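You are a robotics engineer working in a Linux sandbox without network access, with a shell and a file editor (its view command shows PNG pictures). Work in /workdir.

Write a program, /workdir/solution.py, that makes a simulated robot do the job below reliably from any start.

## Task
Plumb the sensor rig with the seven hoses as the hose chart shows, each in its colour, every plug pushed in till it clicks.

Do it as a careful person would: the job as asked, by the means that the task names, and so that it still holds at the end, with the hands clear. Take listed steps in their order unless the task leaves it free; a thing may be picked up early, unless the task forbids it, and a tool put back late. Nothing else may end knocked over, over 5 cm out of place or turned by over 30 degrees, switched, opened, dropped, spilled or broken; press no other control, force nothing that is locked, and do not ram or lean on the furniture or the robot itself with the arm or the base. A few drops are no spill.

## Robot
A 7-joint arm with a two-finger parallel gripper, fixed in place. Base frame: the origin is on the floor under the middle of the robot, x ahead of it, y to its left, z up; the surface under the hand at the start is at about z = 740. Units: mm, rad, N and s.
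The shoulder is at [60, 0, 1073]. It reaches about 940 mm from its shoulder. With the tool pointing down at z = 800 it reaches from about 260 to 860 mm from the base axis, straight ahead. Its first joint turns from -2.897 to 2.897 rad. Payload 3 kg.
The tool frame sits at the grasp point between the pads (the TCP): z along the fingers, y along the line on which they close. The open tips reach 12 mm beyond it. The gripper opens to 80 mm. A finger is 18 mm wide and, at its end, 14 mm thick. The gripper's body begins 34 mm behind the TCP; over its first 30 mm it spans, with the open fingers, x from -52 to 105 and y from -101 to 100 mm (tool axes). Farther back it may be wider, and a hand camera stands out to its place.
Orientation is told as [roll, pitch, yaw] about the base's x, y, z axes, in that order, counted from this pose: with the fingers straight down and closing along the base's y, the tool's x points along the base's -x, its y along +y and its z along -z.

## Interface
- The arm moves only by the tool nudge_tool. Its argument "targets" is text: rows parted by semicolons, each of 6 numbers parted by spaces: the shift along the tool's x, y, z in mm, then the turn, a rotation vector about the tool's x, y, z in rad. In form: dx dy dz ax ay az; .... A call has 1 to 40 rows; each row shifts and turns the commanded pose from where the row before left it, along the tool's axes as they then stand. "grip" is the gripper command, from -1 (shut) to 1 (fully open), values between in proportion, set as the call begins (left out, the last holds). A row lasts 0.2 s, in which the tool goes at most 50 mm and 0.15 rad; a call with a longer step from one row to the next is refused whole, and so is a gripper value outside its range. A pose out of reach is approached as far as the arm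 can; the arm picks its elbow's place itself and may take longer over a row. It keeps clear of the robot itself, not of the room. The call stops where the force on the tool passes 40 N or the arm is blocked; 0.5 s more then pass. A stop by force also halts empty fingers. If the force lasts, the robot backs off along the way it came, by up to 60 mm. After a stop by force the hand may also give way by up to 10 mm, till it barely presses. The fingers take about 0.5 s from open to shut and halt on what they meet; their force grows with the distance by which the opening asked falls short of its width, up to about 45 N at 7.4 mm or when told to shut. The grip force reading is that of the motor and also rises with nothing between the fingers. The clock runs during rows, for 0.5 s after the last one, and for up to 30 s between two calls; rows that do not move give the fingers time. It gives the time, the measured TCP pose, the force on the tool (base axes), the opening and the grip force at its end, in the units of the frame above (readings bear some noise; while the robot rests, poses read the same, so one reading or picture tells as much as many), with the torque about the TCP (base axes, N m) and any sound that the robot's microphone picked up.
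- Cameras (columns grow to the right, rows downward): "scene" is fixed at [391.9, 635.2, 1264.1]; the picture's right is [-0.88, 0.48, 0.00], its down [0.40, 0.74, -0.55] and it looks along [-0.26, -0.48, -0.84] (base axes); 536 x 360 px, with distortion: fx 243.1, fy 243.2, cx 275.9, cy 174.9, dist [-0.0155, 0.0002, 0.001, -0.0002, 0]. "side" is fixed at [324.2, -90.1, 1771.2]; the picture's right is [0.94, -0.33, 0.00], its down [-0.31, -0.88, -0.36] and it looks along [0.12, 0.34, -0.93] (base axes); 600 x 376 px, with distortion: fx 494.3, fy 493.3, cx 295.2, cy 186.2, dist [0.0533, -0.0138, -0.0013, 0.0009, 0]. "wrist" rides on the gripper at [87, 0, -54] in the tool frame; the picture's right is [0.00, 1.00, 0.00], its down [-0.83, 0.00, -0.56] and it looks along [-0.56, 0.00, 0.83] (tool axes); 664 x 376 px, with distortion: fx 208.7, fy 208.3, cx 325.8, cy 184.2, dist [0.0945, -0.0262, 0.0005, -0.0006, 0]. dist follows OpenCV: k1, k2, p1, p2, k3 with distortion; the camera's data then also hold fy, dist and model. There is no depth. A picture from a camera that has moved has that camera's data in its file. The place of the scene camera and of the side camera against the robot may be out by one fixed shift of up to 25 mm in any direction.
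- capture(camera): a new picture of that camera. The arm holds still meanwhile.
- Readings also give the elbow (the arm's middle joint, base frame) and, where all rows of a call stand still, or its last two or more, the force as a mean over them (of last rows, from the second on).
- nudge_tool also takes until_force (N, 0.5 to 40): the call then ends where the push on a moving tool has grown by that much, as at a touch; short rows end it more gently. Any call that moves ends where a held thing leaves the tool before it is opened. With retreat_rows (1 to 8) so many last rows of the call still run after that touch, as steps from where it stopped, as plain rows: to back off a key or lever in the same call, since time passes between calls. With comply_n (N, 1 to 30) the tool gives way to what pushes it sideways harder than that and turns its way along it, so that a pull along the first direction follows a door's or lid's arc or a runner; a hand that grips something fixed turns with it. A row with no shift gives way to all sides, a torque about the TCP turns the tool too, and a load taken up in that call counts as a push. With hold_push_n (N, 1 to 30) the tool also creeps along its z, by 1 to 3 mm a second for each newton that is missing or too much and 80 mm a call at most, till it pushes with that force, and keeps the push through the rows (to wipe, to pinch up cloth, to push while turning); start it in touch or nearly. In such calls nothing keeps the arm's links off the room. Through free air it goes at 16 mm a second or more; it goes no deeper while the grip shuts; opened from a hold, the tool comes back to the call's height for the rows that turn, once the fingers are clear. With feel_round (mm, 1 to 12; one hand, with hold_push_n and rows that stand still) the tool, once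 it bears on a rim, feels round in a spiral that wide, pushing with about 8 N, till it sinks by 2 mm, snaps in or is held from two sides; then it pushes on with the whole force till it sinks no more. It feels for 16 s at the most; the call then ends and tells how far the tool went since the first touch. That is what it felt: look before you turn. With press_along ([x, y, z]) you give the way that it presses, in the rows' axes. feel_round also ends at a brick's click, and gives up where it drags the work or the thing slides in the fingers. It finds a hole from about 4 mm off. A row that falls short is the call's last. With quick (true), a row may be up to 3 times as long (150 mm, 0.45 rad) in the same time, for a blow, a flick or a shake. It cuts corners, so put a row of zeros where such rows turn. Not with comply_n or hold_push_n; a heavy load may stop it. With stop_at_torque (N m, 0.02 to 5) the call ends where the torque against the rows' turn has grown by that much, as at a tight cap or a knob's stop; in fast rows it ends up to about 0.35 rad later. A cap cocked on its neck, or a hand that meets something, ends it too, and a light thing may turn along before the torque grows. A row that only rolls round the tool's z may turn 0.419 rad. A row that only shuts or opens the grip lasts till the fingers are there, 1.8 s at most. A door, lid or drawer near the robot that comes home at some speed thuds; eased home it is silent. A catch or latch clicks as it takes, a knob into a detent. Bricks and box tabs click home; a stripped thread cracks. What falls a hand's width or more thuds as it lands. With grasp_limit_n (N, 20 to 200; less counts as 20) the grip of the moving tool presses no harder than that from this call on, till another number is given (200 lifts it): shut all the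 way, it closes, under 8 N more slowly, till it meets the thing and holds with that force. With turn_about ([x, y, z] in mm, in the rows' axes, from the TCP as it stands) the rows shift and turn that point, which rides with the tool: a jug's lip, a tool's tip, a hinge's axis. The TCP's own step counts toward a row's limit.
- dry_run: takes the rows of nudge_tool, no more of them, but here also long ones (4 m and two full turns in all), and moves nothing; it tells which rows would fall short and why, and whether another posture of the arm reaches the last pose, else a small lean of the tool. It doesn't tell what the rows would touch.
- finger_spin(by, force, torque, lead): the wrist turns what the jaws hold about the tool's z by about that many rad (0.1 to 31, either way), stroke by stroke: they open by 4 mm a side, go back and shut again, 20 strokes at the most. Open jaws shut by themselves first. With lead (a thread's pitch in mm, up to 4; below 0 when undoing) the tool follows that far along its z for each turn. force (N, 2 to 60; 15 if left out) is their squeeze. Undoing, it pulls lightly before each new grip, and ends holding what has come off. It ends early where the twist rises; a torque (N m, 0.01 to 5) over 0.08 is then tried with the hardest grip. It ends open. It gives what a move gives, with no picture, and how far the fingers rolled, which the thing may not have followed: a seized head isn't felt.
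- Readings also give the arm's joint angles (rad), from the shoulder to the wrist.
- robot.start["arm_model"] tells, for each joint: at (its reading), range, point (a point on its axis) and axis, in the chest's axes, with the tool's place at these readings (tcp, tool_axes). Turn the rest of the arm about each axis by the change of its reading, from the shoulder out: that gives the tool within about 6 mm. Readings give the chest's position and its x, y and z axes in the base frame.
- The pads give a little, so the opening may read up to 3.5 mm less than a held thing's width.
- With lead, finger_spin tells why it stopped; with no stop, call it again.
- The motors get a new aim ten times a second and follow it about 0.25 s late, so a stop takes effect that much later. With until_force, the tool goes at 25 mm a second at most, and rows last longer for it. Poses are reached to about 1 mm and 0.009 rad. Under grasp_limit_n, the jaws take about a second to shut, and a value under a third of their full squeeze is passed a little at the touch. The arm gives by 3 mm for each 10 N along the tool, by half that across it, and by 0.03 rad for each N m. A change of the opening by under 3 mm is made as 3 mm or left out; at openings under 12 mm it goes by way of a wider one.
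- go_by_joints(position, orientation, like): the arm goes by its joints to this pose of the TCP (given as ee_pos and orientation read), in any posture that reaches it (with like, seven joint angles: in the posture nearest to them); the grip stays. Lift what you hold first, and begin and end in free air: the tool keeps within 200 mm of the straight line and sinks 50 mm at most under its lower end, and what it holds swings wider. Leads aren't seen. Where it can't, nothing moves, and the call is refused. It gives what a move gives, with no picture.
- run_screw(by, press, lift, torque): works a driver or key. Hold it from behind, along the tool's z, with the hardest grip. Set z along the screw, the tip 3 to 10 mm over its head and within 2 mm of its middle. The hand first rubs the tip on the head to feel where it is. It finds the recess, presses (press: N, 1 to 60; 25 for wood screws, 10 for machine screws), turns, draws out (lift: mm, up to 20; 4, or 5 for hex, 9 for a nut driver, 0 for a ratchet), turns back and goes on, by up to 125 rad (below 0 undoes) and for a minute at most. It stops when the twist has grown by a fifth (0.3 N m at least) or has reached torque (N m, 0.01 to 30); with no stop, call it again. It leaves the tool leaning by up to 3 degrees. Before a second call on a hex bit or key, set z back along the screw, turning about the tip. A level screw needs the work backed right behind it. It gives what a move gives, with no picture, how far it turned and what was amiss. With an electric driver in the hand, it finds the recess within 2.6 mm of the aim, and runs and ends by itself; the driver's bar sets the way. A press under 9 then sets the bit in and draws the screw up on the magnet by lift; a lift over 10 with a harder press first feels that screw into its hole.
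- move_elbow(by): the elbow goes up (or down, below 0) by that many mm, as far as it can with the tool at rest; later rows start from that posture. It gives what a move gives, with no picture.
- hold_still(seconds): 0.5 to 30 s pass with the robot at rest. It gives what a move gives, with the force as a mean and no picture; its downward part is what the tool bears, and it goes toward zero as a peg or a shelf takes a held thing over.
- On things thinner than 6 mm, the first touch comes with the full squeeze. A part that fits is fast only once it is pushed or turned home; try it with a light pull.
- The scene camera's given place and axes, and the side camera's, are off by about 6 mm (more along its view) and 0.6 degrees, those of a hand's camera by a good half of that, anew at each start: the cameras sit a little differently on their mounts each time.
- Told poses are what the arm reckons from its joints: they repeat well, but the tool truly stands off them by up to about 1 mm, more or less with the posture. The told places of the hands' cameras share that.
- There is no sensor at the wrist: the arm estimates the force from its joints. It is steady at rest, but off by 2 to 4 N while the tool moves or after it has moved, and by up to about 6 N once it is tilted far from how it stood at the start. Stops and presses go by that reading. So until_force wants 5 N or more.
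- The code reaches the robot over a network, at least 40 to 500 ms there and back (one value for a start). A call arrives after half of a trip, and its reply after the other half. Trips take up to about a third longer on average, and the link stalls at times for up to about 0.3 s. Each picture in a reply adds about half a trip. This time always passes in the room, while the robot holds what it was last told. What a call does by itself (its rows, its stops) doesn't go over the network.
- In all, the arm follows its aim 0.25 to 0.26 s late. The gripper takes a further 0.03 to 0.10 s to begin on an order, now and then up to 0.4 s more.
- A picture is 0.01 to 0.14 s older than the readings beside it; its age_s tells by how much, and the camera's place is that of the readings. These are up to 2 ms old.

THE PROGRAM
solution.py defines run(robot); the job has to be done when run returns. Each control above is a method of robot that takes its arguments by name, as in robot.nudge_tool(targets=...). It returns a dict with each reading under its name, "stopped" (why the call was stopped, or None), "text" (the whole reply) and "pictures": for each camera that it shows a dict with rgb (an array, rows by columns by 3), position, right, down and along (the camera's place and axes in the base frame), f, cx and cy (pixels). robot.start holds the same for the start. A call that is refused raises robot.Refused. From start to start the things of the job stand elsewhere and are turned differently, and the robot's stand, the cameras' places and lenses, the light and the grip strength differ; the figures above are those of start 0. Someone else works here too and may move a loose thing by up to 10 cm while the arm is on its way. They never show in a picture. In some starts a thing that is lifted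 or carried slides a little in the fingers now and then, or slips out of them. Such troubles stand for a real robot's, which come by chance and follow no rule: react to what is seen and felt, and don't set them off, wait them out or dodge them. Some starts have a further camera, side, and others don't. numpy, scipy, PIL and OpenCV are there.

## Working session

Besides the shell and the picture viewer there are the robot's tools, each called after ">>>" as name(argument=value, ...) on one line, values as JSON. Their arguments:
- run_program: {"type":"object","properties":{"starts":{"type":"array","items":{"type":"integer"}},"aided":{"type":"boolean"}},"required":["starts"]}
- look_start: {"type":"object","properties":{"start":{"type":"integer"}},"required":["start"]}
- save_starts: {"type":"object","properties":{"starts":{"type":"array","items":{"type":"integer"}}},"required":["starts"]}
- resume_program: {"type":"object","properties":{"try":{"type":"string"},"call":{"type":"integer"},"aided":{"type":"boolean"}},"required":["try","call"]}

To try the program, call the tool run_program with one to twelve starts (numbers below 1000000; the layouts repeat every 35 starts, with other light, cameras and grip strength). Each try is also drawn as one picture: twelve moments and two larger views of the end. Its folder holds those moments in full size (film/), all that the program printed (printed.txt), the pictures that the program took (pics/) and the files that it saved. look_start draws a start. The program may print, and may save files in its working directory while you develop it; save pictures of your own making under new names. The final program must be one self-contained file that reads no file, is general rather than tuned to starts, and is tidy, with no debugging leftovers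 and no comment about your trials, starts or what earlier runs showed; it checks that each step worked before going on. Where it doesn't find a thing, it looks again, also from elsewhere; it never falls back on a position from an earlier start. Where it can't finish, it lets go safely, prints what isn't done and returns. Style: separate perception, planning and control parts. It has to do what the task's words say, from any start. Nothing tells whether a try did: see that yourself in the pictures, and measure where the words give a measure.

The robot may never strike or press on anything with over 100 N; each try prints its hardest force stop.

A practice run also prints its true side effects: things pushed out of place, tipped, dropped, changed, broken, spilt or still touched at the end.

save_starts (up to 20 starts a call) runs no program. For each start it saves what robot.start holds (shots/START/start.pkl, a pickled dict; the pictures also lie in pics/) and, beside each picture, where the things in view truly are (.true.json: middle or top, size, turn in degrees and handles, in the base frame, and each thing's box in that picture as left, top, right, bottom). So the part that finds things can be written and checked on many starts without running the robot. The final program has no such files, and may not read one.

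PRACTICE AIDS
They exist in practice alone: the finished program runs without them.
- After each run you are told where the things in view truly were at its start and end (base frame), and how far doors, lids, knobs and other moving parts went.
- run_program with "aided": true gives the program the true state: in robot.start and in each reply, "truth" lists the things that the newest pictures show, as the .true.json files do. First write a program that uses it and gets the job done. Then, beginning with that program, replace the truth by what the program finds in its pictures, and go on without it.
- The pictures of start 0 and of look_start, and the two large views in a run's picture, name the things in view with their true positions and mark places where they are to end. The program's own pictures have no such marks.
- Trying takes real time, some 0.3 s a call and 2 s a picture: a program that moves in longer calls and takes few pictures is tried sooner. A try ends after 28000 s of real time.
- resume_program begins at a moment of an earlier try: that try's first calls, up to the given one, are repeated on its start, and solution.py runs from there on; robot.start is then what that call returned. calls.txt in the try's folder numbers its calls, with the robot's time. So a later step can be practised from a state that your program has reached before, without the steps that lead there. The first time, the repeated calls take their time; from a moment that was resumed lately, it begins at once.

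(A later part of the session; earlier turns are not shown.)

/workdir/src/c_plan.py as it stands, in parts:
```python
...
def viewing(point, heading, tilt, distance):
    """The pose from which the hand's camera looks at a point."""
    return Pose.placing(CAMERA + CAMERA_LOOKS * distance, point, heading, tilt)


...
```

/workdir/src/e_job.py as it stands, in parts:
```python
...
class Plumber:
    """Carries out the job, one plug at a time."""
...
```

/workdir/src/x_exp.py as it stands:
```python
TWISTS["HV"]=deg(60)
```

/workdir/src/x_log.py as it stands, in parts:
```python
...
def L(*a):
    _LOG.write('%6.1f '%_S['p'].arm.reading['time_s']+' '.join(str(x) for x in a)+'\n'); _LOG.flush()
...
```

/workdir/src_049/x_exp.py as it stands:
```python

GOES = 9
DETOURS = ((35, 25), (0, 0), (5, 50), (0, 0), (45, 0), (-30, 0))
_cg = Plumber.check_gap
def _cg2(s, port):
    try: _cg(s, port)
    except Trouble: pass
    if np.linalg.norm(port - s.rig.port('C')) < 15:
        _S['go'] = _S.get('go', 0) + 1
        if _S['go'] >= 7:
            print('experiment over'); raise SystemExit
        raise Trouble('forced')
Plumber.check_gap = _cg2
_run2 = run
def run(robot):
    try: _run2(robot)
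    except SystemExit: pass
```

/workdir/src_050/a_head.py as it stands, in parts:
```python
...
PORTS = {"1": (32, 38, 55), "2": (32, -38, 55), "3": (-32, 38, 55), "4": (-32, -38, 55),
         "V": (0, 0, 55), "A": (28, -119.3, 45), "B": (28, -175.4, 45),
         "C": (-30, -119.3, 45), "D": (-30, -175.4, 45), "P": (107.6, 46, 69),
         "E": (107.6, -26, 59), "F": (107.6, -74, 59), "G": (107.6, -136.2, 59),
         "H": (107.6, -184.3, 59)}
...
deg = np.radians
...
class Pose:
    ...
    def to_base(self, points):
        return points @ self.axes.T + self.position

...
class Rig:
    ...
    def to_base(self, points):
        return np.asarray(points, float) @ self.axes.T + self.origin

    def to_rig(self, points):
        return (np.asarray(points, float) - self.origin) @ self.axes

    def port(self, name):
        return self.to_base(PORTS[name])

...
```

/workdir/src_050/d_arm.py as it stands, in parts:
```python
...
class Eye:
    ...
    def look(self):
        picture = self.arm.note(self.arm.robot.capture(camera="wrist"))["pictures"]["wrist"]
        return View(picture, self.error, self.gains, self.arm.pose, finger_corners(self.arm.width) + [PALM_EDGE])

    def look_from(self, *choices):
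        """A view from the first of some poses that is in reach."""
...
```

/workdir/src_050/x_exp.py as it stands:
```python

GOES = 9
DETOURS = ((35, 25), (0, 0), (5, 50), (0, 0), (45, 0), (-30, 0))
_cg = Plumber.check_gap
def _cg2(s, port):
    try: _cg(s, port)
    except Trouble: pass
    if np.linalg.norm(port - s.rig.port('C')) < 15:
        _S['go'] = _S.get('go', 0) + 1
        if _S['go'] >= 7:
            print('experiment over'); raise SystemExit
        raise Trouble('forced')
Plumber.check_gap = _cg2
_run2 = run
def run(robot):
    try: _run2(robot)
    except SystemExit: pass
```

```bash
cd /workdir; cat src/e_job.py
```

```text
RIG_MIDDLE = (20, -65, 55)
ROUND_LOOKS = ((100, -30, 270), (180, -10, 230), (265, 10, 260), (265, -35, 230))   # heading, tilt, distance
CLOSE_LOOKS = ((-20, -40), (70, 40))
WIDE_LOOKS = ((-70, -40), (40, 50), (150, -40))
HOLE_SEARCH = ((0, 0), (0, 1.8), (0, -1.8), (-2, 0), (2, 0), (0, 3.6), (0, -3.6))
OVER_TURN = 0.6         # the pads spring back by about so much after they have been made to slip
# Steps of a push as (force in N, rocking in degrees): in the hold that turned the plug, and in a firm one.
FIRST_PUSH = ((24, 0), (24, 1), (25, 1), (25, 2), (25, 0))
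FIRM_PUSH = ((26, 0), (30, 0), (32, 0), (30, 1), (30, 1), (30, 2.5), (30, 2), (30, 3.5), (30, 2.5), (32, 0))
GIVE = 0.45             # of the arm along the tool, in mm for each N
SETBACKS = 20


class Plumber:
    """Carries out the job, one plug at a time."""

    def __init__(self, robot):
        self.arm = Arm(robot)
        self.eye = Eye(self.arm)
        self.rig = None
        self.mats = None
        self.seated = set()
        self.lying = {colour: [] for colour, _ in CHART}
        self.tried = []
        self.expected = {}
        self.hose = ""
        self.holding = None
        self.taken = None
        self.laid = None
        self.set_downs = []
        self.stuck = set()
        self.setbacks = 0

    @property
    def anchor(self):
        """The place of the port that already holds one end of the hose in work."""
        return next((self.rig.port(name) for name in self.hose if name in self.seated), None)

    # ---- finding things ----

    def look_round(self, rig, turn):
        """Views of the rig from three of its sides."""
        middle = rig.to_base(RIG_MIDDLE)
        return [self.eye.look_from(*[viewing(middle, rig.yaw + deg(heading + turn + offset), deg(tilt), distance)
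                                     for offset in (0, 20, -20, 45, -45)])
                for heading, tilt, distance in ROUND_LOOKS]

    def calibrate(self, views, guesses):
        """Measure the rig's pose and the camera's mounting together; tells whether enough ports agreed."""
        rig, error, agreeing = max((fit_rig(views, guess, np.zeros(6), free_camera=True) for guess in guesses),
                                   key=lambda fit: fit[2])
        if agreeing >= 20:
            self.rig, self.eye.error = rig, error
        for view in views:
            view.correct(self.eye.error)
        return agreeing >= 20

    def locate_rig(self):
        """Find the rig roughly, then measure it from all round; gives the views."""
        guesses = rig_guesses([View(picture) for picture in self.arm.robot.start["pictures"].values()])
        self.arm.grip(OPENING)
        for turn in (0, 30, -30, 15, -15, 45, -45, 0):
            if guesses:
                views = self.look_round(guesses[0], turn / 2)
            else:
                bench = 560 * level(deg(turn)) + UP * BENCH_Z
                views = [self.eye.look_from(viewing(bench, deg(turn + 180), deg(-20), 420))]
            guesses = rig_guesses(views)
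            if len(views) > 1 and guesses and self.calibrate(views, guesses):
                self.eye.gains = colour_gains(views, self.rig)
                return views
        raise Trouble("the rig was not made out")

    def survey(self):
        """Find the rig, and the hoses on both of its sides; the far-flung views also sharpen the calibration."""
        round_rig = self.locate_rig()
        left, right = self.rig.to_base([(0, 200, MAT), (0, -320, MAT)])
        over_left, over_right = (self.eye.look_over(centre, WIDE_LOOKS) for centre in (left, right))
        self.calibrate(round_rig + over_left + over_right, [self.rig])
        self.spot(over_left, ("red", "yellow", "blue", "green"), left, 230)
        self.spot(over_right, ("white",), right, 230)
        self.mats = Mats(self.rig, self.loose())

    def spot(self, views, colours, centre, reach, on_rig=False):
        """Renew what is known about the loose plugs around a point."""
        standing = [Plug(self.rig.port(name) + UP * BARREL_HALF, -UP) for name in self.seated]
        for colour in colours:
            found = [plug for plug in loose_plugs(views, colour, self.rig, centre, reach, on_rig)
                     if apart(plug, standing, 13)]
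            elsewhere = [plug for plug in self.lying[colour]
                         if np.abs(plug.centre - centre)[:2].max() > reach and apart(plug, found, 12)]
            self.lying[colour] = found + elsewhere

    def forget(self, colour, plugs):
        self.lying[colour] = [plug for plug in self.lying[colour] if plug not in plugs]

    def loose(self, but=()):
        return [plug for plugs in self.lying.values() for plug in plugs if plug not in but]

    def obstacles(self, but=()):
        return Obstacles(self.rig, self.seated, self.loose(but), self.mats)

    def hose_ends(self, colour, plug):
        """The known plugs of the hose that a plug belongs to."""
        return [other for other in self.lying[colour]
                if colour != "white" or np.linalg.norm(other.centre - plug.centre) < 45]

    def ways_in(self, hold):
        obstacles = self.obstacles()
        return {name: insertions(self.rig.port(name), hold, obstacles) for name in self.hose}

    def cost_of_starting(self, colour, plug, ways_in):
        """How hard it is to take a new hose by this plug and to lay out its other end."""
        grasps = plan_grasps(plug, self.obstacles(but=[plug]))
        ends = self.hose_ends(colour, plug)
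        laying, _, _ = plan_lay_out(self.rig, ways_in, plug, curl_of(plug, ends), self.mats,
                                    self.obstacles(ends), self.loose(ends))
        failures = sum(np.linalg.norm(plug.centre - place) < 15 for place in self.tried)
        return (grasps[0][0] if grasps else 500) + laying + 150 * failures + 0.03 * np.linalg.norm(plug.centre[:2])

    def choose_plug(self, colour):
        """The known plug to take next: the free end of the hose in work, or one of a new hose."""
        plugs, anchor = self.lying[colour], self.anchor
        expected = self.expected.get(self.hose, anchor)
        supplied = [plug for plug in plugs if has_twin(plug, plugs, self.rig)]
        if expected is None:
            ways_in = self.ways_in(lying_hold(deg(45)))
            return min(supplied or plugs, key=lambda plug: self.cost_of_starting(colour, plug, ways_in), default=None)
        if colour == "white" and anchor is not None:
            plugs = [plug for plug in plugs if not has_twin(plug, plugs, self.rig) and facing_rig(plug, self.rig) < 0.7]
        if anchor is not None:
            plugs = [plug for plug in plugs if np.linalg.norm(plug.centre - anchor) < 340]
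        return min(plugs, default=None, key=lambda plug: np.linalg.norm(plug.centre - expected)
                   + 150 * sum(np.linalg.norm(plug.centre - place) < 15 for place in self.tried))

    def find_plug(self, colour):
        """Look for the next plug where it should be, then farther round; gives it with the views of it."""
        first = self.expected.get(self.hose)
        if first is None and self.lying[colour]:
            first = getattr(self.choose_plug(colour), "centre", None)
        places = [(first, 130, 0.0, False)] if first is not None else []
        sides = (230, -340) if first is not None and self.rig.to_rig(first)[1] > -60 else (-340, 230)
        places += [(self.rig.to_base((10, y, MAT)), 200, deg(turn), y == -60)
                   for turn in (0, 70) for y in (sides[0], -60, sides[1])]
        for centre, reach, turn, on_rig in places:
            views = self.eye.look_over(centre, WIDE_LOOKS if reach > 150 else CLOSE_LOOKS, turn)
            self.spot(views, [colour], centre, reach, on_rig)
            plug = self.choose_plug(colour)
            if plug and np.abs(plug.centre - centre)[:2].max() < reach + 20:
                return plug, views
        raise Trouble("no loose %s plug was found" % colour)

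    def empty_ports(self):
        return [name for name in PORTS if name not in self.seated]

    def track_rig(self, views, least_shift):
        """Follow the rig if the views show that it has been shifted; tells whether it was."""
        empty = self.empty_ports()
        rig, _, agreeing = fit_rig(views, self.rig, self.eye.error, False, empty)
        needed = min(3, len(empty))
        if agreeing < needed and len(empty) > 3:
            for guess in rig_guesses(views[:1]):
                guess.origin[2] = self.rig.origin[2]
                rig, _, agreeing = fit_rig(views, guess, self.eye.error, False, empty)
                agreeing -= 2
        shift = np.linalg.norm([rig.port(name) - self.rig.port(name) for name in PORTS], axis=1).max()
        if agreeing < needed or shift < least_shift:
            return False
        self.rig = rig
        return True

    def inspect(self):
        """Look over the rig: a port whose hole shows holds no plug. After a pop, look till one is found."""
        for turn in deg([0, 70, -70]):
            views = self.eye.look_over(self.rig.to_base(RIG_MIDDLE), WIDE_LOOKS, turn)
            self.track_rig(views, 3)
            emptied = {name for name in self.seated
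                       if any(match_port(view, self.rig.port(name), 4.0)[0] > 0.89 for view in views)}
            self.seated -= emptied
            if emptied or not self.arm.popped:
                break
        self.arm.popped = False

    # ---- handling a plug ----

    def plan_grasp(self, plug, obstacles):
        for _, pose, hold in plan_grasps(plug, obstacles)[:12]:
            if self.arm.reaches(*self.arm.over(pose), pose):
                return pose, hold
        raise Trouble("the plug cannot be reached")

    def approach(self, colour, known, views):
        """Come to hover over a plug, measuring it from its side and from above; gives (plug, grasp, hold)."""
        arm, obstacles, plug = self.arm, self.obstacles(but=[known]), known
        as_supplied = has_twin(plug, self.lying[colour], self.rig)
        for _ in range(3):
            pose, hold = self.plan_grasp(plug, obstacles)
            aside = next((look for look in side_looks(pose, obstacles) if arm.reaches(*arm.over(look), look)),
                         pose.shifted(UP * 110))
            arm.move(*arm.over(aside), aside, grip=OPENING / 40 - 1, grasp_limit_n=200)
            arm.raise_elbow()
            beside = self.eye.look()
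            arm.move(pose.at_height(aside.position[2]), pose.shifted(UP * 38 - 6 * level(pose.heading)), speed=100)
            above = self.eye.look()
            seen = measure_plug([beside, above], views, colour, plug, self.rig, as_supplied)
            if outline_match([above], colour, seen, 1.2) < 0.35 or hose_behind([beside, above], colour, seen) < 0.25:
                self.forget(colour, [known])
                raise Trouble("the plug is no longer where it was")
            turned = abs(wrap(heading_of(seen.axis) - heading_of(plug.axis)))
            if np.linalg.norm(seen.centre - plug.centre) < 10 and turned < deg(16):
                return (seen, *grasp(seen, hold.lean, wrap(pose.heading - heading_of(plug.axis))))
            plug = seen
        raise Trouble("the plug was not made out")

    def sweep_clear(self, plug):
        """With one finger standing on a mat, brush the plug away from the mat's edge; gives the shift."""
        arm, left = self.arm, level(self.arm.pose.heading + np.pi / 2)
        away = 26 * max(left, -left, key=lambda way: self.mats.outside(plug.centre + 20 * way))
        arm.shift(UP * 2)
        arm.feel(arm.pose.shifted(away), speed=25)
        return away

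    def lower_fingers(self, plug, pose):
        """Lower the open fingers round a plug, taking their height from the ground beside it."""
        arm, gap = self.arm, ground_gap(plug, pose)
        grounded = pose.position[2] - gap
        if arm.feel(pose.shifted(UP * 30), pose.shifted(UP * 12), speed=25, force=10):
            raise Trouble("something lies over the plug")
        for turn in range(3):
            if turn == 2 and plug.centre[2] < self.rig.origin[2] + BARREL_RADIUS + MAT / 2:
                pose = pose.shifted(self.sweep_clear(plug))
            if not arm.feel(pose.at_height(grounded - 5), speed=9):
                arm.move(pose, speed=25)
                return
            if arm.pose.position[2] < grounded + 4:
                break
        arm.shift(UP * np.clip(pose.position[2] + 3 - arm.pose.position[2], 1, max(1, gap)))

    def pick(self, colour, known, views):
        """Take a lying plug by its barrel; gives the plug as it lay."""
        arm = self.arm
        self.tried.append(known.centre)
        plug, pose, hold = self.approach(colour, known, views)
        self.forget(colour, [known])
        self.expected[self.hose] = plug.centre
        self.lower_fingers(plug, pose)
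        for tries_left in (2, 1, 0):
            arm.grip(0)
            if not 10 < arm.width < 13.5:
                arm.grip(OPENING)
                raise Trouble("the grasp missed the barrel")
            score, seen = fit_held([self.eye.look()], hold)
            slide = (seen.centre - hold.centre) @ hold.axis if score > 0.15 else 0.0
            if not tries_left or not 2 < abs(slide) < 12:
                break
            arm.grip(OPENING)
            arm.shift(*[slide * unit(plug.axis * [1, 1, 0]) / 2] * 2)
        self.tried.pop()
        self.holding = hold
        return plug

    def tow(self, *poses):
        """Move a hose slowly, so that a snag shows before it pulls on the rig."""
        arm = self.arm
        for way in (poses, poses[-1:]):
            if max(-arm.force[2], np.linalg.norm(arm.force[:2])) > 12:
                break
            if not arm.feel(*way, speed=25, force=10):
                return
        raise Trouble("the hose is snagged")

    def check_hold(self):
        if self.arm.width < 9:
            raise Trouble("the plug has slipped out")

    def lay_out(self, insertion, far_plug, lay_clear):
        """Lift the hose till it hangs, and lay its far plug down on the way to the port."""
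        arm, end = self.arm, insertion.at_post.at_height(TRAVEL_Z - 15)
        inward = -far_plug.axis
        above = landing(far_plug)
        if near_wrist_stop(above) or abs(unwound(end) - unwound(above)) > np.pi:
            above = replace(above, heading=end.heading)
        lifted = arm.pose.at_height(HANGING_Z)
        self.tow(lifted if lay_clear else lifted.at_height(CROSSING_Z))
        self.check_hold()
        sides = [self.rig.to_rig(pose.position)[1] for pose in (lifted, above)]
        crossing = [replace(pose, position=self.rig.to_base((-30, side, 0))).at_height(CROSSING_Z)
                    for pose, side in zip((lifted, above), np.clip(sides, -280, 180))]
        arm.move(*(crossing if sides[0] * sides[1] < 0 else []), above.shifted(UP * 20), speed=170)
        self.expected[self.hose] = far_plug.centre
        arm.raise_elbow()
        arm.shift(rest=4)
        self.check_hold()
< truncated lines 296-328 >
...e(pose.shifted(UP * 40), speed=100)
        if not arm.feel(pose.shifted(UP * 8), speed=20):
            arm.feel(pose.shifted(UP * -MAT), speed=8)
        arm.grip(OPENING)
        self.holding, self.expected[self.hose] = None, place.centre
        arm.withdraw()

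    # ---- plugging in ----

    def plan_insertion(self, name, hold, cost_to_hose):
        """The best way into a port, counting what its last pose does to the rest of the hose."""
        options = insertions(self.rig.port(name), hold, self.obstacles())
        for _, insertion in sorted(options, key=lambda option: option[0] + cost_to_hose(option[1].home))[:25]:
            if self.arm.reaches(*self.arm.over(insertion.at_post), insertion.home):
                return insertion
        raise Trouble("port %s cannot be reached" % name)

    def replan_insertion(self, name, earlier, other_side):
        """A way into a port that turns the hand little from an earlier way, or just enough to differ from it."""
        def cost(home):
            turn = abs(np.degrees(unwound(home) - unwound(earlier.home)))
            return 0.2 * turn + 30 * (other_side and turn < 35)

        return self.plan_insertion(name, self.holding, cost)

    def sight(self, name, facing, overview):
        """Come down over a port, looking at it and at the held plug; gives the port's place."""
        arm, port, views = self.arm, self.rig.port(name), []
        for height in (45, 19):
            arm.move(Pose.placing(self.holding.ball, port + UP * height, *facing), speed=80)
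            self.check_hold()
            views.append(self.eye.look())
        score, hold = fit_held([overview] + views, self.holding)
        if score > 0.15:
            self.holding = hold
        if not self.holding.sound:
            raise Trouble("the plug has slid in the fingers")
        sightings = [match_port(view, port, 8.0) for view in reversed(views)]
        return next((seen for score, seen in sightings if score > 0.7), port)

    def turn_upright(self, port, facing):
        """Press the slanted tip against the port's post till the plug hangs straight down."""
        arm, ahead = self.arm, level(facing[0])
        insertion = Insertion.into(port, self.holding, *facing)
        arm.move(insertion.at_post.shifted(UP * 14), speed=40)
        for back in (0, 5, 10):
            low = insertion.at_post.shifted(-back * ahead)
            if not arm.feel(low, speed=10) or arm.pose.position[2] < low.position[2] + 2:
                break
            arm.move(low.at_height(arm.pose.position[2] + 5).shifted(-5 * ahead), speed=20)
        else:
            raise Trouble("there is no room beside the port")
        goal = insertion.turned.position + OVER_TURN * ahead
        arm.shift(*[(goal + 1.2 * ahead - arm.aim) / 10] * 10, until_force=20)
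        for _ in range(2):
            short = (goal - arm.pose.position) @ ahead
            if 0.4 < short < 4:
                arm.shift(short * ahead)
        past = (arm.pose.position - insertion.turned.position) @ ahead
        upright = self.holding.upright(facing[1])
        self.holding = upright.turned_to(upright.ball - arm.axes.T @ ahead * past)
        arm.shift(-2 * ahead, UP * 5, UP * 5)

    def touch(self, point, facing, above, below):
        """Lower the plug's tip onto a point; gives how far it sank below it, None if it met nothing."""
        arm, pose = self.arm, Pose.placing(self.holding.ball, point + UP * BALL, *facing)
        start = pose.shifted(UP * above)
        arm.move(arm.pose.at_height(max(start.position[2], arm.pose.position[2] + 2)), start, speed=25)
        arm.move(start)
        unloaded = arm.force[2]
        if arm.feel(pose.shifted(UP * -below), speed=5, force=6) or arm.force[2] > unloaded + 4:
            return pose.position[2] - arm.pose.position[2]
        return None

    def find_hole(self, port, facing):
        """Feel the top of the port's rim, then dab round its middle till the tip sinks into the hole."""
        ahead, left = level(facing[0]), level(facing[0] + np.pi / 2)
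        rim = self.touch(port - 5.5 * ahead, facing, 5, 6)
        for forward, sideways in HOLE_SEARCH if rim is not None else ():
            depth = self.touch(port + forward * ahead + sideways * left - rim * UP, facing, 2.5, 6)
            if depth is None:
                break
            if depth > 0.9:
                return
        raise Trouble("the port's hole was not found")

    def lag(self, target, ahead):
        """How far the hand is short of where the plug would point at a target if it were upright."""
        return (target - self.arm.pose.position - self.arm.axes @ self.holding.ball) @ ahead

    def stand_over(self, port, ahead):
        """With the tip in the hole and a light grip, shift the hand so that the plug turns upright between the pads."""
        arm, lag = self.arm, self.lag(port, ahead)
        way = np.sign(lag) * ahead
        arm.shift(rest=1, grip=-1, grasp_limit_n=20)
        arm.shift(*[(abs(lag) + 1) * way / 10] * 10, until_force=22)
        arm.shift(np.clip(self.lag(port, way), 0, 2.5) * way)
        arm.shift(-0.8 * way, rest=1, grip=-1, grasp_limit_n=200)

    def push(self, port, facing, steps, keep_lean):
        """Push the plug down till it clicks, rocking it a little and easing forces from the side; then let up."""
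        arm, across = self.arm, np.array([level(facing[0]), level(facing[0] + np.pi / 2)])
        lowest = Pose.placing(self.holding.centre, port + UP * (BARREL_HALF - 6), *facing).position[2]
        leaning, eased = np.zeros(3), np.zeros(2)
        arm.shift(*[UP * -1.4] * 4)
        for turn, (force, angle) in enumerate(steps):
            if arm.clicked or arm.pose.position[2] < lowest:
                break
            errors = 0.2 * across @ arm.force
            if keep_lean:
                errors[0] = 0.7 * self.lag(port + OVER_TURN * across[0], across[0])
            ease = (eased + (errors - errors.clip(-0.25, 0.25)).clip(-0.7, 0.7)).clip(-3.5, 3.5) - eased
            down = np.clip(0.35 * (force - arm.force[2]), 0, 3.5)
            wanted = deg(angle) * level(facing[0] + turn * np.pi / 2)
            if not arm.rock(wanted - leaning, port, ease @ across - UP * down):
                break
            leaning, eased = wanted, eased + ease
        arm.rock(-leaning, port, UP * GIVE * max(0.0, arm.force[2] - 2))

    def regrip(self, port, facing):
        """Let the plug stand in its port and take it again, well inside the pads."""
        arm, left = self.arm, level(facing[0] + np.pi / 2)
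        arm.grip(18)
        aside = np.clip((arm.pose.position - port) @ left, -3, 3) * left
        self.holding = firm_hold(facing[1])
        arm.move(Pose.placing(self.holding.centre, port + aside + UP * (BARREL_HALF + 2), *facing), speed=15)
        arm.grip(0)
        self.check_hold()

    def draw_out(self, port):
        """Work the held plug out of its port; if the rig comes up with it instead, set that back and tell so."""
        arm, start = self.arm, self.arm.pose
        for turn in range(10):
            arm.rock(deg(3 if turn % 4 in (0, 3) else -3) * level(start.heading), port, UP * 3)
            if turn % 2 and arm.pose.position[2] > start.position[2] + 11:
                break
        if arm.force[2] > -7:
            return True
        arm.shift(*[(start.position - arm.aim) / 12] * 12)
        return False

    def push_home(self, name, port, facing):
        """Push the plug in till it clicks, with a fresh hold each time that it sticks."""
        arm, ahead = self.arm, level(facing[0])
        self.holding = self.holding.upright(facing[1])
        arm.clicked = False
        if abs(self.lag(port, ahead)) > 2.5:
            self.stand_over(port, ahead)
        self.push(port, facing, FIRST_PUSH, keep_lean=True)
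        for tries_left in (3, 2, 1, 0):
            if arm.clicked:
                return
            self.regrip(port, facing)
            if tries_left == 1 and self.draw_out(port):
                raise Trouble("the plug did not click home")
            self.push(port, facing, FIRM_PUSH, keep_lean=False)
        if not arm.clicked:
            self.stuck.add(name)

    def seat(self, name, facing, overview):
        """Bring the held plug from high over a port home into it."""
        try:
            port = self.sight(name, facing, overview)
            self.turn_upright(port, facing)
            self.find_hole(port, facing)
            self.push_home(name, port, facing)
        except Trouble:
            self.arm.shift(*[UP * 3] * 6, until_force=12)
            raise

    def insert(self, name, insertion):
        """Plug the held end into a port.

        Rising for a second go sheds any hose that was in the way; a third go comes from another side.
        """
        arm = self.arm
        for goes_left in (2, 1, 0):
            self.check_hold()
            arm.raise_elbow()
            overview = self.eye.look()
            if self.track_rig([overview], 6) or not goes_left:
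                insertion = self.replan_insertion(name, insertion, other_side=not goes_left)
                arm.move(over_the_hoses(insertion.at_post, self.holding, self.anchor), speed=60)
            try:
                self.seat(name, (insertion.home.heading, insertion.home.tilt), overview)
                break
            except Trouble:
                if not goes_left or not self.holding.sound or arm.width < 9:
                    raise
                self.tow(over_the_hoses(arm.pose, self.holding, self.anchor))
        self.seated.add(name)
        self.holding = None
        arm.grip(22)
        arm.withdraw()

    def unplug(self, name):
        """Take hold of a seated plug and pull it out."""
        arm, port = self.arm, self.rig.port(name)
        trailing = heading_of(self.expected.get(self.hose, port) - port)
        self.seated.discard(name)
        try:
            pose = self.plan_insertion(name, firm_hold(deg(20)), lambda home: off_line(home, trailing)).firm
        finally:
            self.seated.add(name)
        arm.move(*arm.over(pose), grip=OPENING / 40 - 1, grasp_limit_n=200)
        arm.raise_elbow()
        if arm.feel(pose, speed=25, force=9):
            raise Trouble("the plug in port %s cannot be reached" % name)
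        arm.grip(0)
        self.check_hold()
        self.holding, self.taken, arm.clicked = firm_hold(pose.tilt), Plug(port, level(pose.heading)), False
        if not self.draw_out(port):
            self.push(port, (pose.heading, pose.tilt), FIRM_PUSH, keep_lean=False)
            self.holding = None
            raise Trouble("the plug in port %s did not come out" % name)
        self.check_hold()
        arm.popped = False
        self.seated.discard(name)
        self.stuck.discard(name)

    # ---- the job ----

    def plug_first_end(self, curl, shunned=()):
        """With a free hose in hand, lay out its far end away from shunned places and plug in the held one."""
        _, name, self.laid = plan_lay_out(self.rig, self.ways_in(self.holding), self.taken, curl, self.mats,
                                          self.obstacles(), self.loose() + list(shunned))
        landed = unwound(landing(self.laid))
        insertion = self.plan_insertion(name, self.holding, lambda home: dragging(unwound(home) - landed, curl))
        self.lay_out(insertion, self.laid, lay_clear=curl != 0)
        self.insert(name, insertion)

    def plug_next(self, colour):
        """Plug in one more end of the hose in work."""
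        anchor = self.anchor
        self.arm.unfold()
        plug = self.taken = self.pick(colour, *self.find_plug(colour))
        if anchor is None:
            ends = self.hose_ends(colour, plug)
            self.forget(colour, ends)
        if self.holding.lean < LEAST_LEAN or abs(plug.axis[2]) > np.sin(deg(35)):
            self.set_down()
        elif anchor is None:
            self.plug_first_end(curl_of(plug, ends))
        else:
            name = next(name for name in self.hose if name not in self.seated)
            trailing = heading_of(anchor - self.rig.port(name)) + TWISTS.get(self.hose, 0.0)
            insertion = self.plan_insertion(name, self.holding, lambda home: off_line(home, trailing))
            self.carry(insertion.at_post, anchor)
            self.insert(name, insertion)

    def start_over(self, colour):
        """The free end of the hose in work cannot be had: unplug the hose and lay it out anew."""
        if colour != "white":
            self.lying[colour] = []
        self.unplug(next(name for name in self.hose if name in self.seated))
        self.tried = []
        self.plug_first_end(0, [self.laid] if self.laid else [])

    def let_go(self):
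        """Lay down whatever is held, and raise the hand."""
        arm = self.arm
        try:
            if self.holding and arm.width > 5:
                self.set_down()
        except Trouble as trouble:
            print("putting down:", trouble)
            over_rig = self.rig.floor(ring(arm.pose.position, 60)).max() > self.rig.origin[2]
            lowest = TRAVEL_Z - 40 if over_rig else self.rig.origin[2] + 45
            arm.feel(arm.pose.at_height(min(arm.pose.position[2], lowest)), speed=25)
        self.holding = None
        arm.grip(OPENING)
        arm.withdraw()

    def plumb(self, colour, ports):
        """Plug in both ends of a hose, with a few tries to spare."""
        self.hose, self.tried, self.laid, self.set_downs = ports, [], None, []
        doubtful, misses = False, 0
        for _ in range(10):
            try:
                if doubtful:
                    self.arm.unfold()
                if doubtful or self.arm.popped:
                    self.inspect()
                if self.seated.issuperset(ports) or self.setbacks > SETBACKS:
                    return
                if misses >= 3 and self.anchor is not None:
                    misses = 0
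                    self.start_over(colour)
                else:
                    self.plug_next(colour)
                doubtful, misses = False, 0
            except Trouble as trouble:
                print("%s hose %s-%s: %s" % (colour, *ports, trouble))
                doubtful, misses = True, misses + (self.holding is None)
                self.setbacks += 1
                self.let_go()

    def work(self):
        self.survey()
        for _ in range(3):
            for colour, ports in CHART:
                self.plumb(colour, ports)
            self.inspect()
            if self.seated.issuperset(PORTS) or self.setbacks > SETBACKS:
                break
        self.arm.unfold()


def run(robot):
    plumber = Plumber(robot)
    try:
        plumber.work()
    except (Trouble, robot.Refused) as trouble:
        print("giving up:", trouble)
        plumber.arm.grip(OPENING)
    for colour, ports in CHART:
        if not (plumber.seated - plumber.stuck).issuperset(ports):
            print("not done: the %s hose from %s to %s" % (colour, *ports))
```

```bash
cd /workdir; diff <(cat src/a_head.py src/b_see.py src/c_plan.py src/d_arm.py src/e_job.py) src_050/solution_clean.py && echo same; cat src/x_log.py | head -80; cat src/x_gap.py; cat dev/gap3.py; cat dev/archv3.py; ls runs | tail -12
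```

```text
same


# ---- development log ----
import functools, traceback, pickle, time as _t
_LOG=open('log.txt','w'); _S={'cap':3000}
np.set_printoptions(precision=1,suppress=True,linewidth=220)
def L(*a):
    _LOG.write('%6.1f '%_S['p'].arm.reading['time_s']+' '.join(str(x) for x in a)+'\n'); _LOG.flush()
def _f(x):
    p=_S['p']; r=p.rig
    if isinstance(x,Plug): return 'Plug(%s h%.0f r%.0f)'%(r.to_rig(x.centre).round().astype(int),np.degrees(wrap(heading_of(x.axis)-r.yaw))%360,np.degrees(np.arcsin(x.axis[2])))
    if isinstance(x,Pose): return 'Pose(%s h%.0f t%.0f)'%(r.to_rig(x.position).round().astype(int),np.degrees(x.heading-r.yaw)%360,np.degrees(x.tilt))
    if isinstance(x,Insertion): return 'Ins(%s)'%_f(x.at_post)
    if isinstance(x,Hold): return 'Hold(%s %.0f)'%(x.centre,np.degrees(x.lean))
    if isinstance(x,(list,tuple)): return '['+' '.join(_f(y) for y in x)+']'
    if isinstance(x,(View,Plumber,Obstacles,Mats,Rig,Arm,Eye)): return '.'
    if isinstance(x,float): return '%.2f'%x
    return str(x)
def _q():
    a=_S['p'].arm; return 'q %s skew %.2f'%(np.array(a.reading['joint angles']),a.skew)
def _truth(point):
    T=[t for t in _S['p'].arm.reading.get('truth') or [] if 'plug' in t['name']]
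    return min(T,key=lambda t:np.linalg.norm(t['centre']-point),default=None)
def _save(tag,a):
    p=_S['p']; enc=lambda x:(type(x).__name__,{k:enc(v) for k,v in vars(x).items()}) if isinstance(x,(Plug,Pose,Hold,Rig,Mats,Insertion)) else [enc(y) for y in x] if isinstance(x,list) else {k:enc(v) for k,v in x.items()} if isinstance(x,dict) else x
    st={k:enc(v) for k,v in vars(p).items() if k not in('arm','eye')}
    pickle.dump({'st':st,'error':p.eye.error,'gains':p.eye.gains,'aim':p.arm.aim,'args':enc(list(a))},open('state_%04d_%s.pkl'%(_S['n'],tag),'wb'))
def _wrap(owner,name,args=False,save=False):
    fn=owner[name] if isinstance(owner,dict) else getattr(owner,name)
    @functools.wraps(fn)
    def w(*a,**k):
        if save: _save(name,a[1:]); L('>>',name,_f(a[1:]),'call',_S['n'],_q())
        try: r=fn(*a,**k)
        except Trouble as e: L(name,'TROUBLE',e,_f(_S['p'].arm.pose)); raise
        if not save: L(name,_f(a) if args else '','->',_f(r))
        return r
    if isinstance(owner,dict): owner[name]=w
    else: setattr(owner,name,w)
for n in ('loose_plugs','plan_set_down'): _wrap(globals(),n)
for n in ('seat','pick','set_down','unplug','sweep_clear'): _wrap(Plumber,n)
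for n in ('insert','plug_next','lay_out','carry'): _wrap(Plumber,n,True,True)
_uf=Arm.unfold
def _unf(s):
    x=_q(); _uf(s); L('unfold',x,'>',_q(),s.reading['stopped'] or '')
Arm.unfold=_unf
_in=Plumber.inspect
def _insp(s):
    b=set(s.seated); _in(s); L('inspect lost',b-s.seated,'pic',_S['k'])
Plumber.inspect=_insp
_fl=Arm.feel
def _feel(s,*a,**k):
    r=_fl(s,*a,**k)
    if r and k.get('force',0)>=9: L('   caught',_f(s.pose),'F',s.force)
    return r
Arm.feel=_feel
_fh=fit_held
def fit_held(views,hold):
    r=_fh(views,hold); d=r[1].centre-hold.centre; _S['view']=views[-1]
    _S['held']='slide %.1f y %.1f score %.2f'%(d@hold.axis,d[1],r[0])
    if len(views)==1: L('held',_S['held'],'pic',_S['k'],_hand())
    if not r[1].sound: L('unsound',_S['held'],'pic',_S['k'])
    return r
def _hand():
    pose=_S['p'].arm.pose; t=_truth(pose.position)
    if not t or np.linalg.norm(t['centre']-pose.position)>40: return ''
    return 'hand %s lean %.0f'%(pose.to_tool(np.array(t['centre'])),t['tilt']*0+-np.degrees(pose.tilt)+abs(90-t['tilt']))
_mp=measure_plug
def measure_plug(close,distant,colour,guess,rig,sup):
    r=_mp(close,distant,colour,guess,rig,sup); t=_truth(r.centre); x=''
    if t and np.linalg.norm(t['centre']-r.centre)<20: x='true d %s rise %d'%(rig.axes.T@(t['centre']-r.centre),abs(90-t['tilt']))
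    else: t=None
    L('measure',_f(r),x,'side %.2f'%outline_match(close[:1],colour,r,1.2),'pic',_S['k'])
    pickle.dump((_S['k'],len(distant),colour,guess.centre,guess.axis,rig.origin,rig.yaw,_S['p'].eye.error,_S['p'].eye.gains,t),open('measure_%03d.pkl'%_S['k'],'wb'))
    return r
_sight=Plumber.sight
def _sg(s,name,facing,o):
    r=_sight(s,name,facing,o); P=s.rig.port(name); sc,seen=match_port(_S['view'],P,6.); _S['P']=P; _S['B']=tool_axes(facing[0],0)*[1,-1,-1]; _S['t']=[]
    L('sight',_S['held'],'port %.2f'%sc,(seen-P)@_S['B'],'pic',_S['k']); return r
Plumber.sight=_sg
def _state():

_fhole=Plumber.find_hole
def _fh2(s,port,facing):
    _fhole(s,port,facing); name=min(PORTS,key=lambda n:np.linalg.norm(s.rig.port(n)-port))
    if name in 'C2BD': s.eye.look(); L('   gap',name,'pic',_S['k'])
Plumber.find_hole=_fh2
import sys,os,re; sys.path.insert(0,'/workdir/dev')
exec(open('/workdir/dev/lib.py').read())
T=[]; W=250; name=sys.argv[2]
for run in sorted(r for r in os.listdir('/workdir/runs') if r[:3] in sys.argv[1].split(',')):
    s=dec(pickle.load(open(sorted(glob.glob('/workdir/runs/%s/state_*.pkl'%run))[-1],'rb'))); rig=s['st']['rig']; e,g=s['error'],s['gains']
    L=open('/workdir/runs/%s/log.txt'%run).read(); N=pics(run); G=dict(re.findall(r'gap (\w) pic (\d+)',L))
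    if name not in G: continue
    v=View(pic(run,N[int(G[name])]),e,g); c=v.project(rig.port(name)[None]+UP*14)[0]; S=1.7
    im=cv2.warpAffine(bgr(v.rgb),np.array([[S,0,W/2-c[0]*S],[0,S,W/2-c[1]*S]]),(W,W),flags=cv2.INTER_CUBIC); im=(255*(im/255.)**0.65).astype(np.uint8)
    cv2.putText(im,'%s %s h%d'%(run[9:],name,np.degrees(pose_of(v.picture).heading-rig.yaw)%360),(2,11),0,0.42,(0,255,255),1); T.append(im)
while len(T)%6: T.append(T[0]*0)
cv2.imwrite('/workdir/view/a.png',np.vstack([np.hstack(T[i:i+6]) for i in range(0,len(T),6)]))
import sys,os,re; sys.path.insert(0,'/workdir/dev')
exec(open('/workdir/dev/lib.py').read())
cols=[]
for run in sorted(r for r in os.listdir('/workdir/runs') if r[:3]==sys.argv[1]):
    L=open('/workdir/runs/%s/log.txt'%run).read(); N=pics(run); col=[]
    a=re.findall(r'arch (\w) pic (\d+) (.*)',L); k=int(re.findall(r'gap A pic (\d+)',L)[-1]); print(run,a,re.findall(r'>> insert \[([HVA]) .* (h\d+)',L))
    for n,box in ((int(a[0][1]),(70,300,192,462)),(k-1,(70,300,192,462)),(k,(110,280,227,427))):
        im=bgr(pic(run,N[n])['rgb']); im=(255*(im/255.)**0.8).astype(np.uint8)
        im=cv2.resize(im[box[0]:box[1],box[2]:box[3]],(250,212),interpolation=cv2.INTER_AREA); cv2.putText(im,run[9:],(2,11),0,0.4,(0,255,255),1); col.append(im)
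    cols.append(np.vstack(col))
cv2.imwrite('/workdir/view/a.png',np.hstack(cols))
050_start911525
050_start914041
051_start122067
051_start146719
051_start247013
051_start35007
051_start648366
051_start932579
052_start122067
052_start247013
052_start648366
052_start914041
```

```bash
cd /workdir; cat src/d_arm.py; sed -n 290,332p src/e_job.py
```

```text
# ======================================================================================
# Control
# ======================================================================================

# Ways to shed a hose from the hand: ahead and left in mm, tilt and turn in degrees.
ESCAPES = ((-40, 0, 15, 0), (-40, 0, 15, 0), (0, 50, 0, -30), (0, -100, 0, 60), (60, 50, -30, -30),
           (50, 0, -30, 0), (-30, 50, 30, 45), (-30, -100, 30, -90), (0, 50, -30, 45), (0, 0, 0, 0))


class Trouble(Exception):
    """A step that did not work out."""


class Arm:
    """The robot's controls in terms of poses."""

    def __init__(self, robot):
        self.robot = robot
        self.reading = robot.start
        self.aim = self.pose.position
        self.clicked = False
        self.popped = False

    def note(self, reply):
        """Keep a reply's readings and sounds."""
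        if "ee_pos" in reply and "orientation" in reply:
            self.reading = reply
        self.clicked |= "snap" in str(reply.get("heard"))
        self.popped |= "pop" in str(reply.get("heard"))
        return reply

    @property
    def axes(self):
        return Rotation.from_euler("xyz", self.reading["orientation"]).as_matrix() @ np.diag([-1.0, 1.0, -1.0])

    @property
    def pose(self):
        axes = self.axes
        return Pose(np.array(self.reading["ee_pos"], float),
                    np.arctan2(axes[0, 1], -axes[1, 1]), np.arctan2(-axes[2, 0], -axes[2, 2]))

    @property
    def force(self):
        return np.array(self.reading.get("mean force") or self.reading["force"], float)

    @property
    def width(self):
        return self.reading["grip_width"]

    @property
    def wound_heading(self):
        """The hand's heading, counted on as the wrist has turned."""
        return unwound(self.pose, self.reading["joint angles"][6])

    def _rows(self, poses, step, turn):
        """Rows that lead through the poses in steps of at most `step` and `turn`."""
        rows, position, axes = [], self.aim, self.axes
        start = np.r_[position, self.wound_heading, self.pose.tilt]
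        for pose in poses:
            turning = wrap(pose.heading - start[3])
            if abs(turning) > deg(10) or near_wrist_stop(pose) == 0:
                turning = unwound(pose) - start[3]
            change = np.r_[pose.position - start[:3], turning, pose.tilt - start[4]]
            count = int(max(1, np.ceil(np.linalg.norm(change[:3]) / step), np.ceil(np.linalg.norm(change[3:]) / turn)))
            for stage in start + np.outer(np.arange(1, count + 1) / count, change):
                way = stage[:3] - position
                twist = Rotation.from_matrix(axes.T @ leaned_into_reach(stage[:3], tool_axes(*stage[3:]))).as_rotvec()
                parts = int(np.linalg.norm(twist) / (1.05 * turn)) + 1
                for _ in range(parts):
                    rows.append(np.r_[axes.T @ way, twist] / parts)
                    axes = axes @ Rotation.from_rotvec(twist / parts).as_matrix()
                position = stage[:3]
            start = start + change
        return rows

    @staticmethod
    def _text(rows):
        return "; ".join(" ".join("%.5f" % value for value in row) for row in rows)

    def _send(self, rows, end, **options):
        """Run rows that end at the position `end`; tells whether all of them ran."""
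        for first in range(0, len(rows), 40):
            if self.note(self.robot.nudge_tool(targets=self._text(rows[first:first + 40]), **options))["stopped"]:
                self.aim = self.pose.position
                return False
        self.aim = end
        return True

    def reaches(self, *poses):
        if stretch(poses[-1].position, poses[-1].axes) > FULL_STRETCH + 5:
            return False
        return "every row is in reach" in self.robot.dry_run(targets=self._text(self._rows(poses, 250, 0.7)[:40]))

    def feel(self, *poses, speed=20.0, force=7.0, **options):
        """Move slowly through poses; tells whether something was touched on the way."""
        return not self._send(self._rows(poses, speed * 0.2, 0.05), poses[-1].position, until_force=force, **options)

    def move(self, *poses, speed=240.0, **options):
        """Move through free air."""
        ran = self._send(self._rows(poses, speed * 0.2, 0.14), poses[-1].position, **options)
        miss = self.pose.position - self.aim
        self.aim = self.aim + miss * (1.0 if np.linalg.norm(miss) > 3 else 0.4)
        wanted = leaned_into_reach(poses[-1].position, poses[-1].axes)
        if not ran or np.linalg.norm(miss) > 12 or (self.axes * wanted).sum() < 2.98:
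            raise Trouble(self.reading["stopped"] or "a pose was out of reach")

    def shift(self, *shifts, rest=0, **options):
        """Shift the commanded pose by one vector a row, then stand still for `rest` rows."""
        rows = [np.r_[self.axes.T @ shift, 0, 0, 0] for shift in shifts] + [np.zeros(6)] * rest
        return self._send(rows, self.aim + np.sum(shifts, axis=0), **options)

    def rock(self, turn, point, shift):
        """Turn the hand about a point of the room while shifting it; tells whether nothing stopped it."""
        row = np.r_[self.axes.T @ shift, self.axes.T @ turn] / 3
        return self._send([row] * 3, self.aim + shift + np.cross(turn, self.aim - point),
                          turn_about=self.pose.to_tool(point).tolist())

    def grip(self, opening, **options):
        self.shift(rest=1, grip=opening / 40 - 1, **options)

    def unfold(self):
        """Bring the arm by its joints back into an easy posture, high over the bench."""
        self.shift(*[UP * np.clip(HANGING_Z - 40 - self.pose.position[2], 0, 160) / 4] * 4)
        bearing = heading_of(self.pose.position)
        posture = [bearing, -0.25, 0.0, 2.4, 0.0, 1.0, -0.8]
        for radius, height in ((450, HANGING_Z), (520, HANGING_Z + 60), (400, HANGING_Z - 40)):
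            try:
                self.note(self.robot.go_by_joints(position=(radius * level(bearing) + UP * height).tolist(),
                                                  orientation=[0.0, 0.0, float(wrap(bearing + 0.8))], like=posture))
                break
            except self.robot.Refused:
                continue
        self.aim = self.pose.position

    @property
    def skew(self):
        """How far the shoulder has turned away from the hand."""
        wrist = self.pose.position - WRIST * self.axes[:, 2]
        return abs(wrap(self.reading["joint angles"][0] - heading_of(wrist - SHOULDER)))

    def raise_elbow(self):
        """The elbow wanders off to a side as the hand turns, which brings joints to their stops."""
        if self.skew > 0.35:
            self.note(self.robot.move_elbow(by=250))

    def withdraw(self):
        """Rise from among the hoses, backing out from under any that has caught on the hand."""
        for ahead, left, tilt, turn in ESCAPES:
            here = self.pose
            if here.position[2] > FREE_Z - 10 or not self.feel(here.at_height(FREE_Z), speed=25, force=9):
                return
            here = self.pose.shifted(UP * -10)
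            aside = Pose(here.position + ahead * level(here.heading) + left * level(here.heading + np.pi / 2),
                         here.heading + deg(turn), np.clip(here.tilt + deg(tilt), -0.8, 0.9))
            self.feel(here, aside, speed=25)
        raise Trouble("the hand is caught in the hoses")

    def over(self, pose):
        """The way to a pose above the hoses: straight up from here if need be, then across."""
        here = self.pose
        rise = [here.at_height(TRAVEL_Z)] if here.position[2] < TRAVEL_Z - 10 else []
        return rise + [pose.at_height(max(TRAVEL_Z, pose.position[2]))]


class Eye:
    """The hand's camera."""

    def __init__(self, arm):
        self.arm = arm
        self.error = np.zeros(6)
        self.gains = np.ones(3)

    def look(self):
        picture = self.arm.note(self.arm.robot.capture(camera="wrist"))["pictures"]["wrist"]
        return View(picture, self.error, self.gains, self.arm.pose, finger_corners(self.arm.width) + [PALM_EDGE])

    def look_from(self, *choices):
        """A view from the first of some poses that is in reach."""
        for pose in choices:
            way = self.arm.over(pose)
            if self.arm.reaches(*way):
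                self.arm.move(*way)
                return self.look()
        raise Trouble("no place to look from is in reach")

    def look_over(self, point, offsets, turn=0.0):
        """Views of a point from the robot's side, the hand offset (outward, sideways) for each."""
        outward = heading_of(point)
        return [self.look_from(*[
            viewing(point + (out - back) * level(outward) + side * level(outward + np.pi / 2),
                    outward + np.pi + turn + deg(twist), deg(-12), 280)
            for twist in (0, 45, -45) for back in (0, 60, 120, 200, 280)]) for out, side in offsets]
                    for pose, side in zip((lifted, above), np.clip(sides, -280, 180))]
        arm.move(*(crossing if sides[0] * sides[1] < 0 else []), above.shifted(UP * 20), speed=170)
        self.expected[self.hose] = far_plug.centre
        arm.raise_elbow()
        arm.shift(rest=4)
        self.check_hold()
        landed = above.shifted(UP * -55 + 15 * inward)
        toppled = replace(above.shifted(UP * -125 + 100 * inward), tilt=0.0)
        arm.move(above, landed, toppled, speed=100)
        arm.move(end, speed=35)

    def carry(self, goal, anchor):
        """Swing the free plug round the plugged end of its hose, which trails behind the hand, to above a goal."""
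        arm, here, end = self.arm, self.arm.pose, over_the_hoses(goal, self.holding, anchor)
        outset, target = ((pose.position - anchor) * [1, 1, 0] for pose in (here, end))
        turn = unwound(end) - arm.wound_heading
        swing = turn + wrap(heading_of(target) - heading_of(outset) - turn)
        first, last = (min(140, np.linalg.norm(way)) for way in (outset, target))
        stages = ((0.0, first, 10), (0.25, 80, 70), (0.5, 60, 90), (0.75, 70, 90), (1.0, last, 80))
        way = [Pose(anchor + radius * level(heading_of(outset) + part * swing), here.heading + part * turn,
                    here.tilt + part * (end.tilt - here.tilt)).at_height(TRAVEL_Z + rise)
               for part, radius, rise in stages]
        self.tow(here.shifted(UP * 30 - 10 * unit(outset)), way[0])
        self.check_hold()
        arm.move(*way[1:], end, speed=160)

    def set_down(self):
        """Lay the held plug on a handy spot and let go."""
        arm, hold, anchor = self.arm, self.holding, self.anchor
        place = plan_set_down(self.taken, anchor, self.mats, self.obstacles(), self.loose(), self.set_downs)
        self.set_downs.append(place)
        pose = Pose.placing(hold.centre, place.centre, heading_of(place.axis), -np.clip(hold.lean, deg(-15), deg(40)))
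        if anchor is None:
            self.tow(arm.pose.at_height(max(TRAVEL_Z + 60, arm.pose.position[2])))
            self.tow(pose.at_height(arm.pose.position[2]))
        else:
            self.carry(pose, anchor)
        arm.raise_elbow()
        arm.move(pose.shifted(UP * 40), speed=100)
        if not arm.feel(pose.shifted(UP * 8), speed=20):
            arm.feel(pose.shifted(UP * -MAT), speed=8)
        arm.grip(OPENING)
        self.holding, self.expected[self.hose] = None, place.centre
```

```bash
cd /workdir; cat > src/x_stop2.py <<'EOF'

_fhole=Plumber.find_hole
def _fh2(s,port,facing):
    _fhole(s,port,facing); name=min(PORTS,key=lambda n:np.linalg.norm(s.rig.port(n)-port))
    if name in 'A2C': s.eye.look(); L('   gap',name,'pic',_S['k'])
Plumber.find_hole=_fh2
_ins2=Plumber.insert
def _arch(s,tag):
    v=s.eye.look_from(*[viewing(s.rig.to_base((50,-95,90)),s.rig.yaw+deg(h),deg(-34),230) for h in (120,150,180,210)])
    m=[s.rig.to_rig(np.array(t['centre'])) for t in s.arm.reading['truth'] if t['name'].startswith('white hose') and 'plug' not in t['name']]
    m=min(m,key=lambda p:np.linalg.norm(p-[54,-92,90])); L('   arch',tag,'pic',_S['k'],'normal %.0f z %.0f'%(m@[.864,.504,0],m[2]))
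def _ins3(s,name,insertion):
    _ins2(s,name,insertion)
    if s.seated.issuperset('2C'):
        _arch(s,name); raise _Cap
Plumber.insert=_ins3
EOF
sh dev/mk.sh src/x_log.py src/x_stop2.py src/x_exp.py; grep -n "_Cap" src/x_log.py
```

```text
1926 solution.py
116:class _Cap(BaseException): pass
128:                if r['time_s']>_S['cap']: raise _Cap
139:    except (Exception,_Cap): L(traceback.format_exc()); print(traceback.format_exc()[-12:])
```

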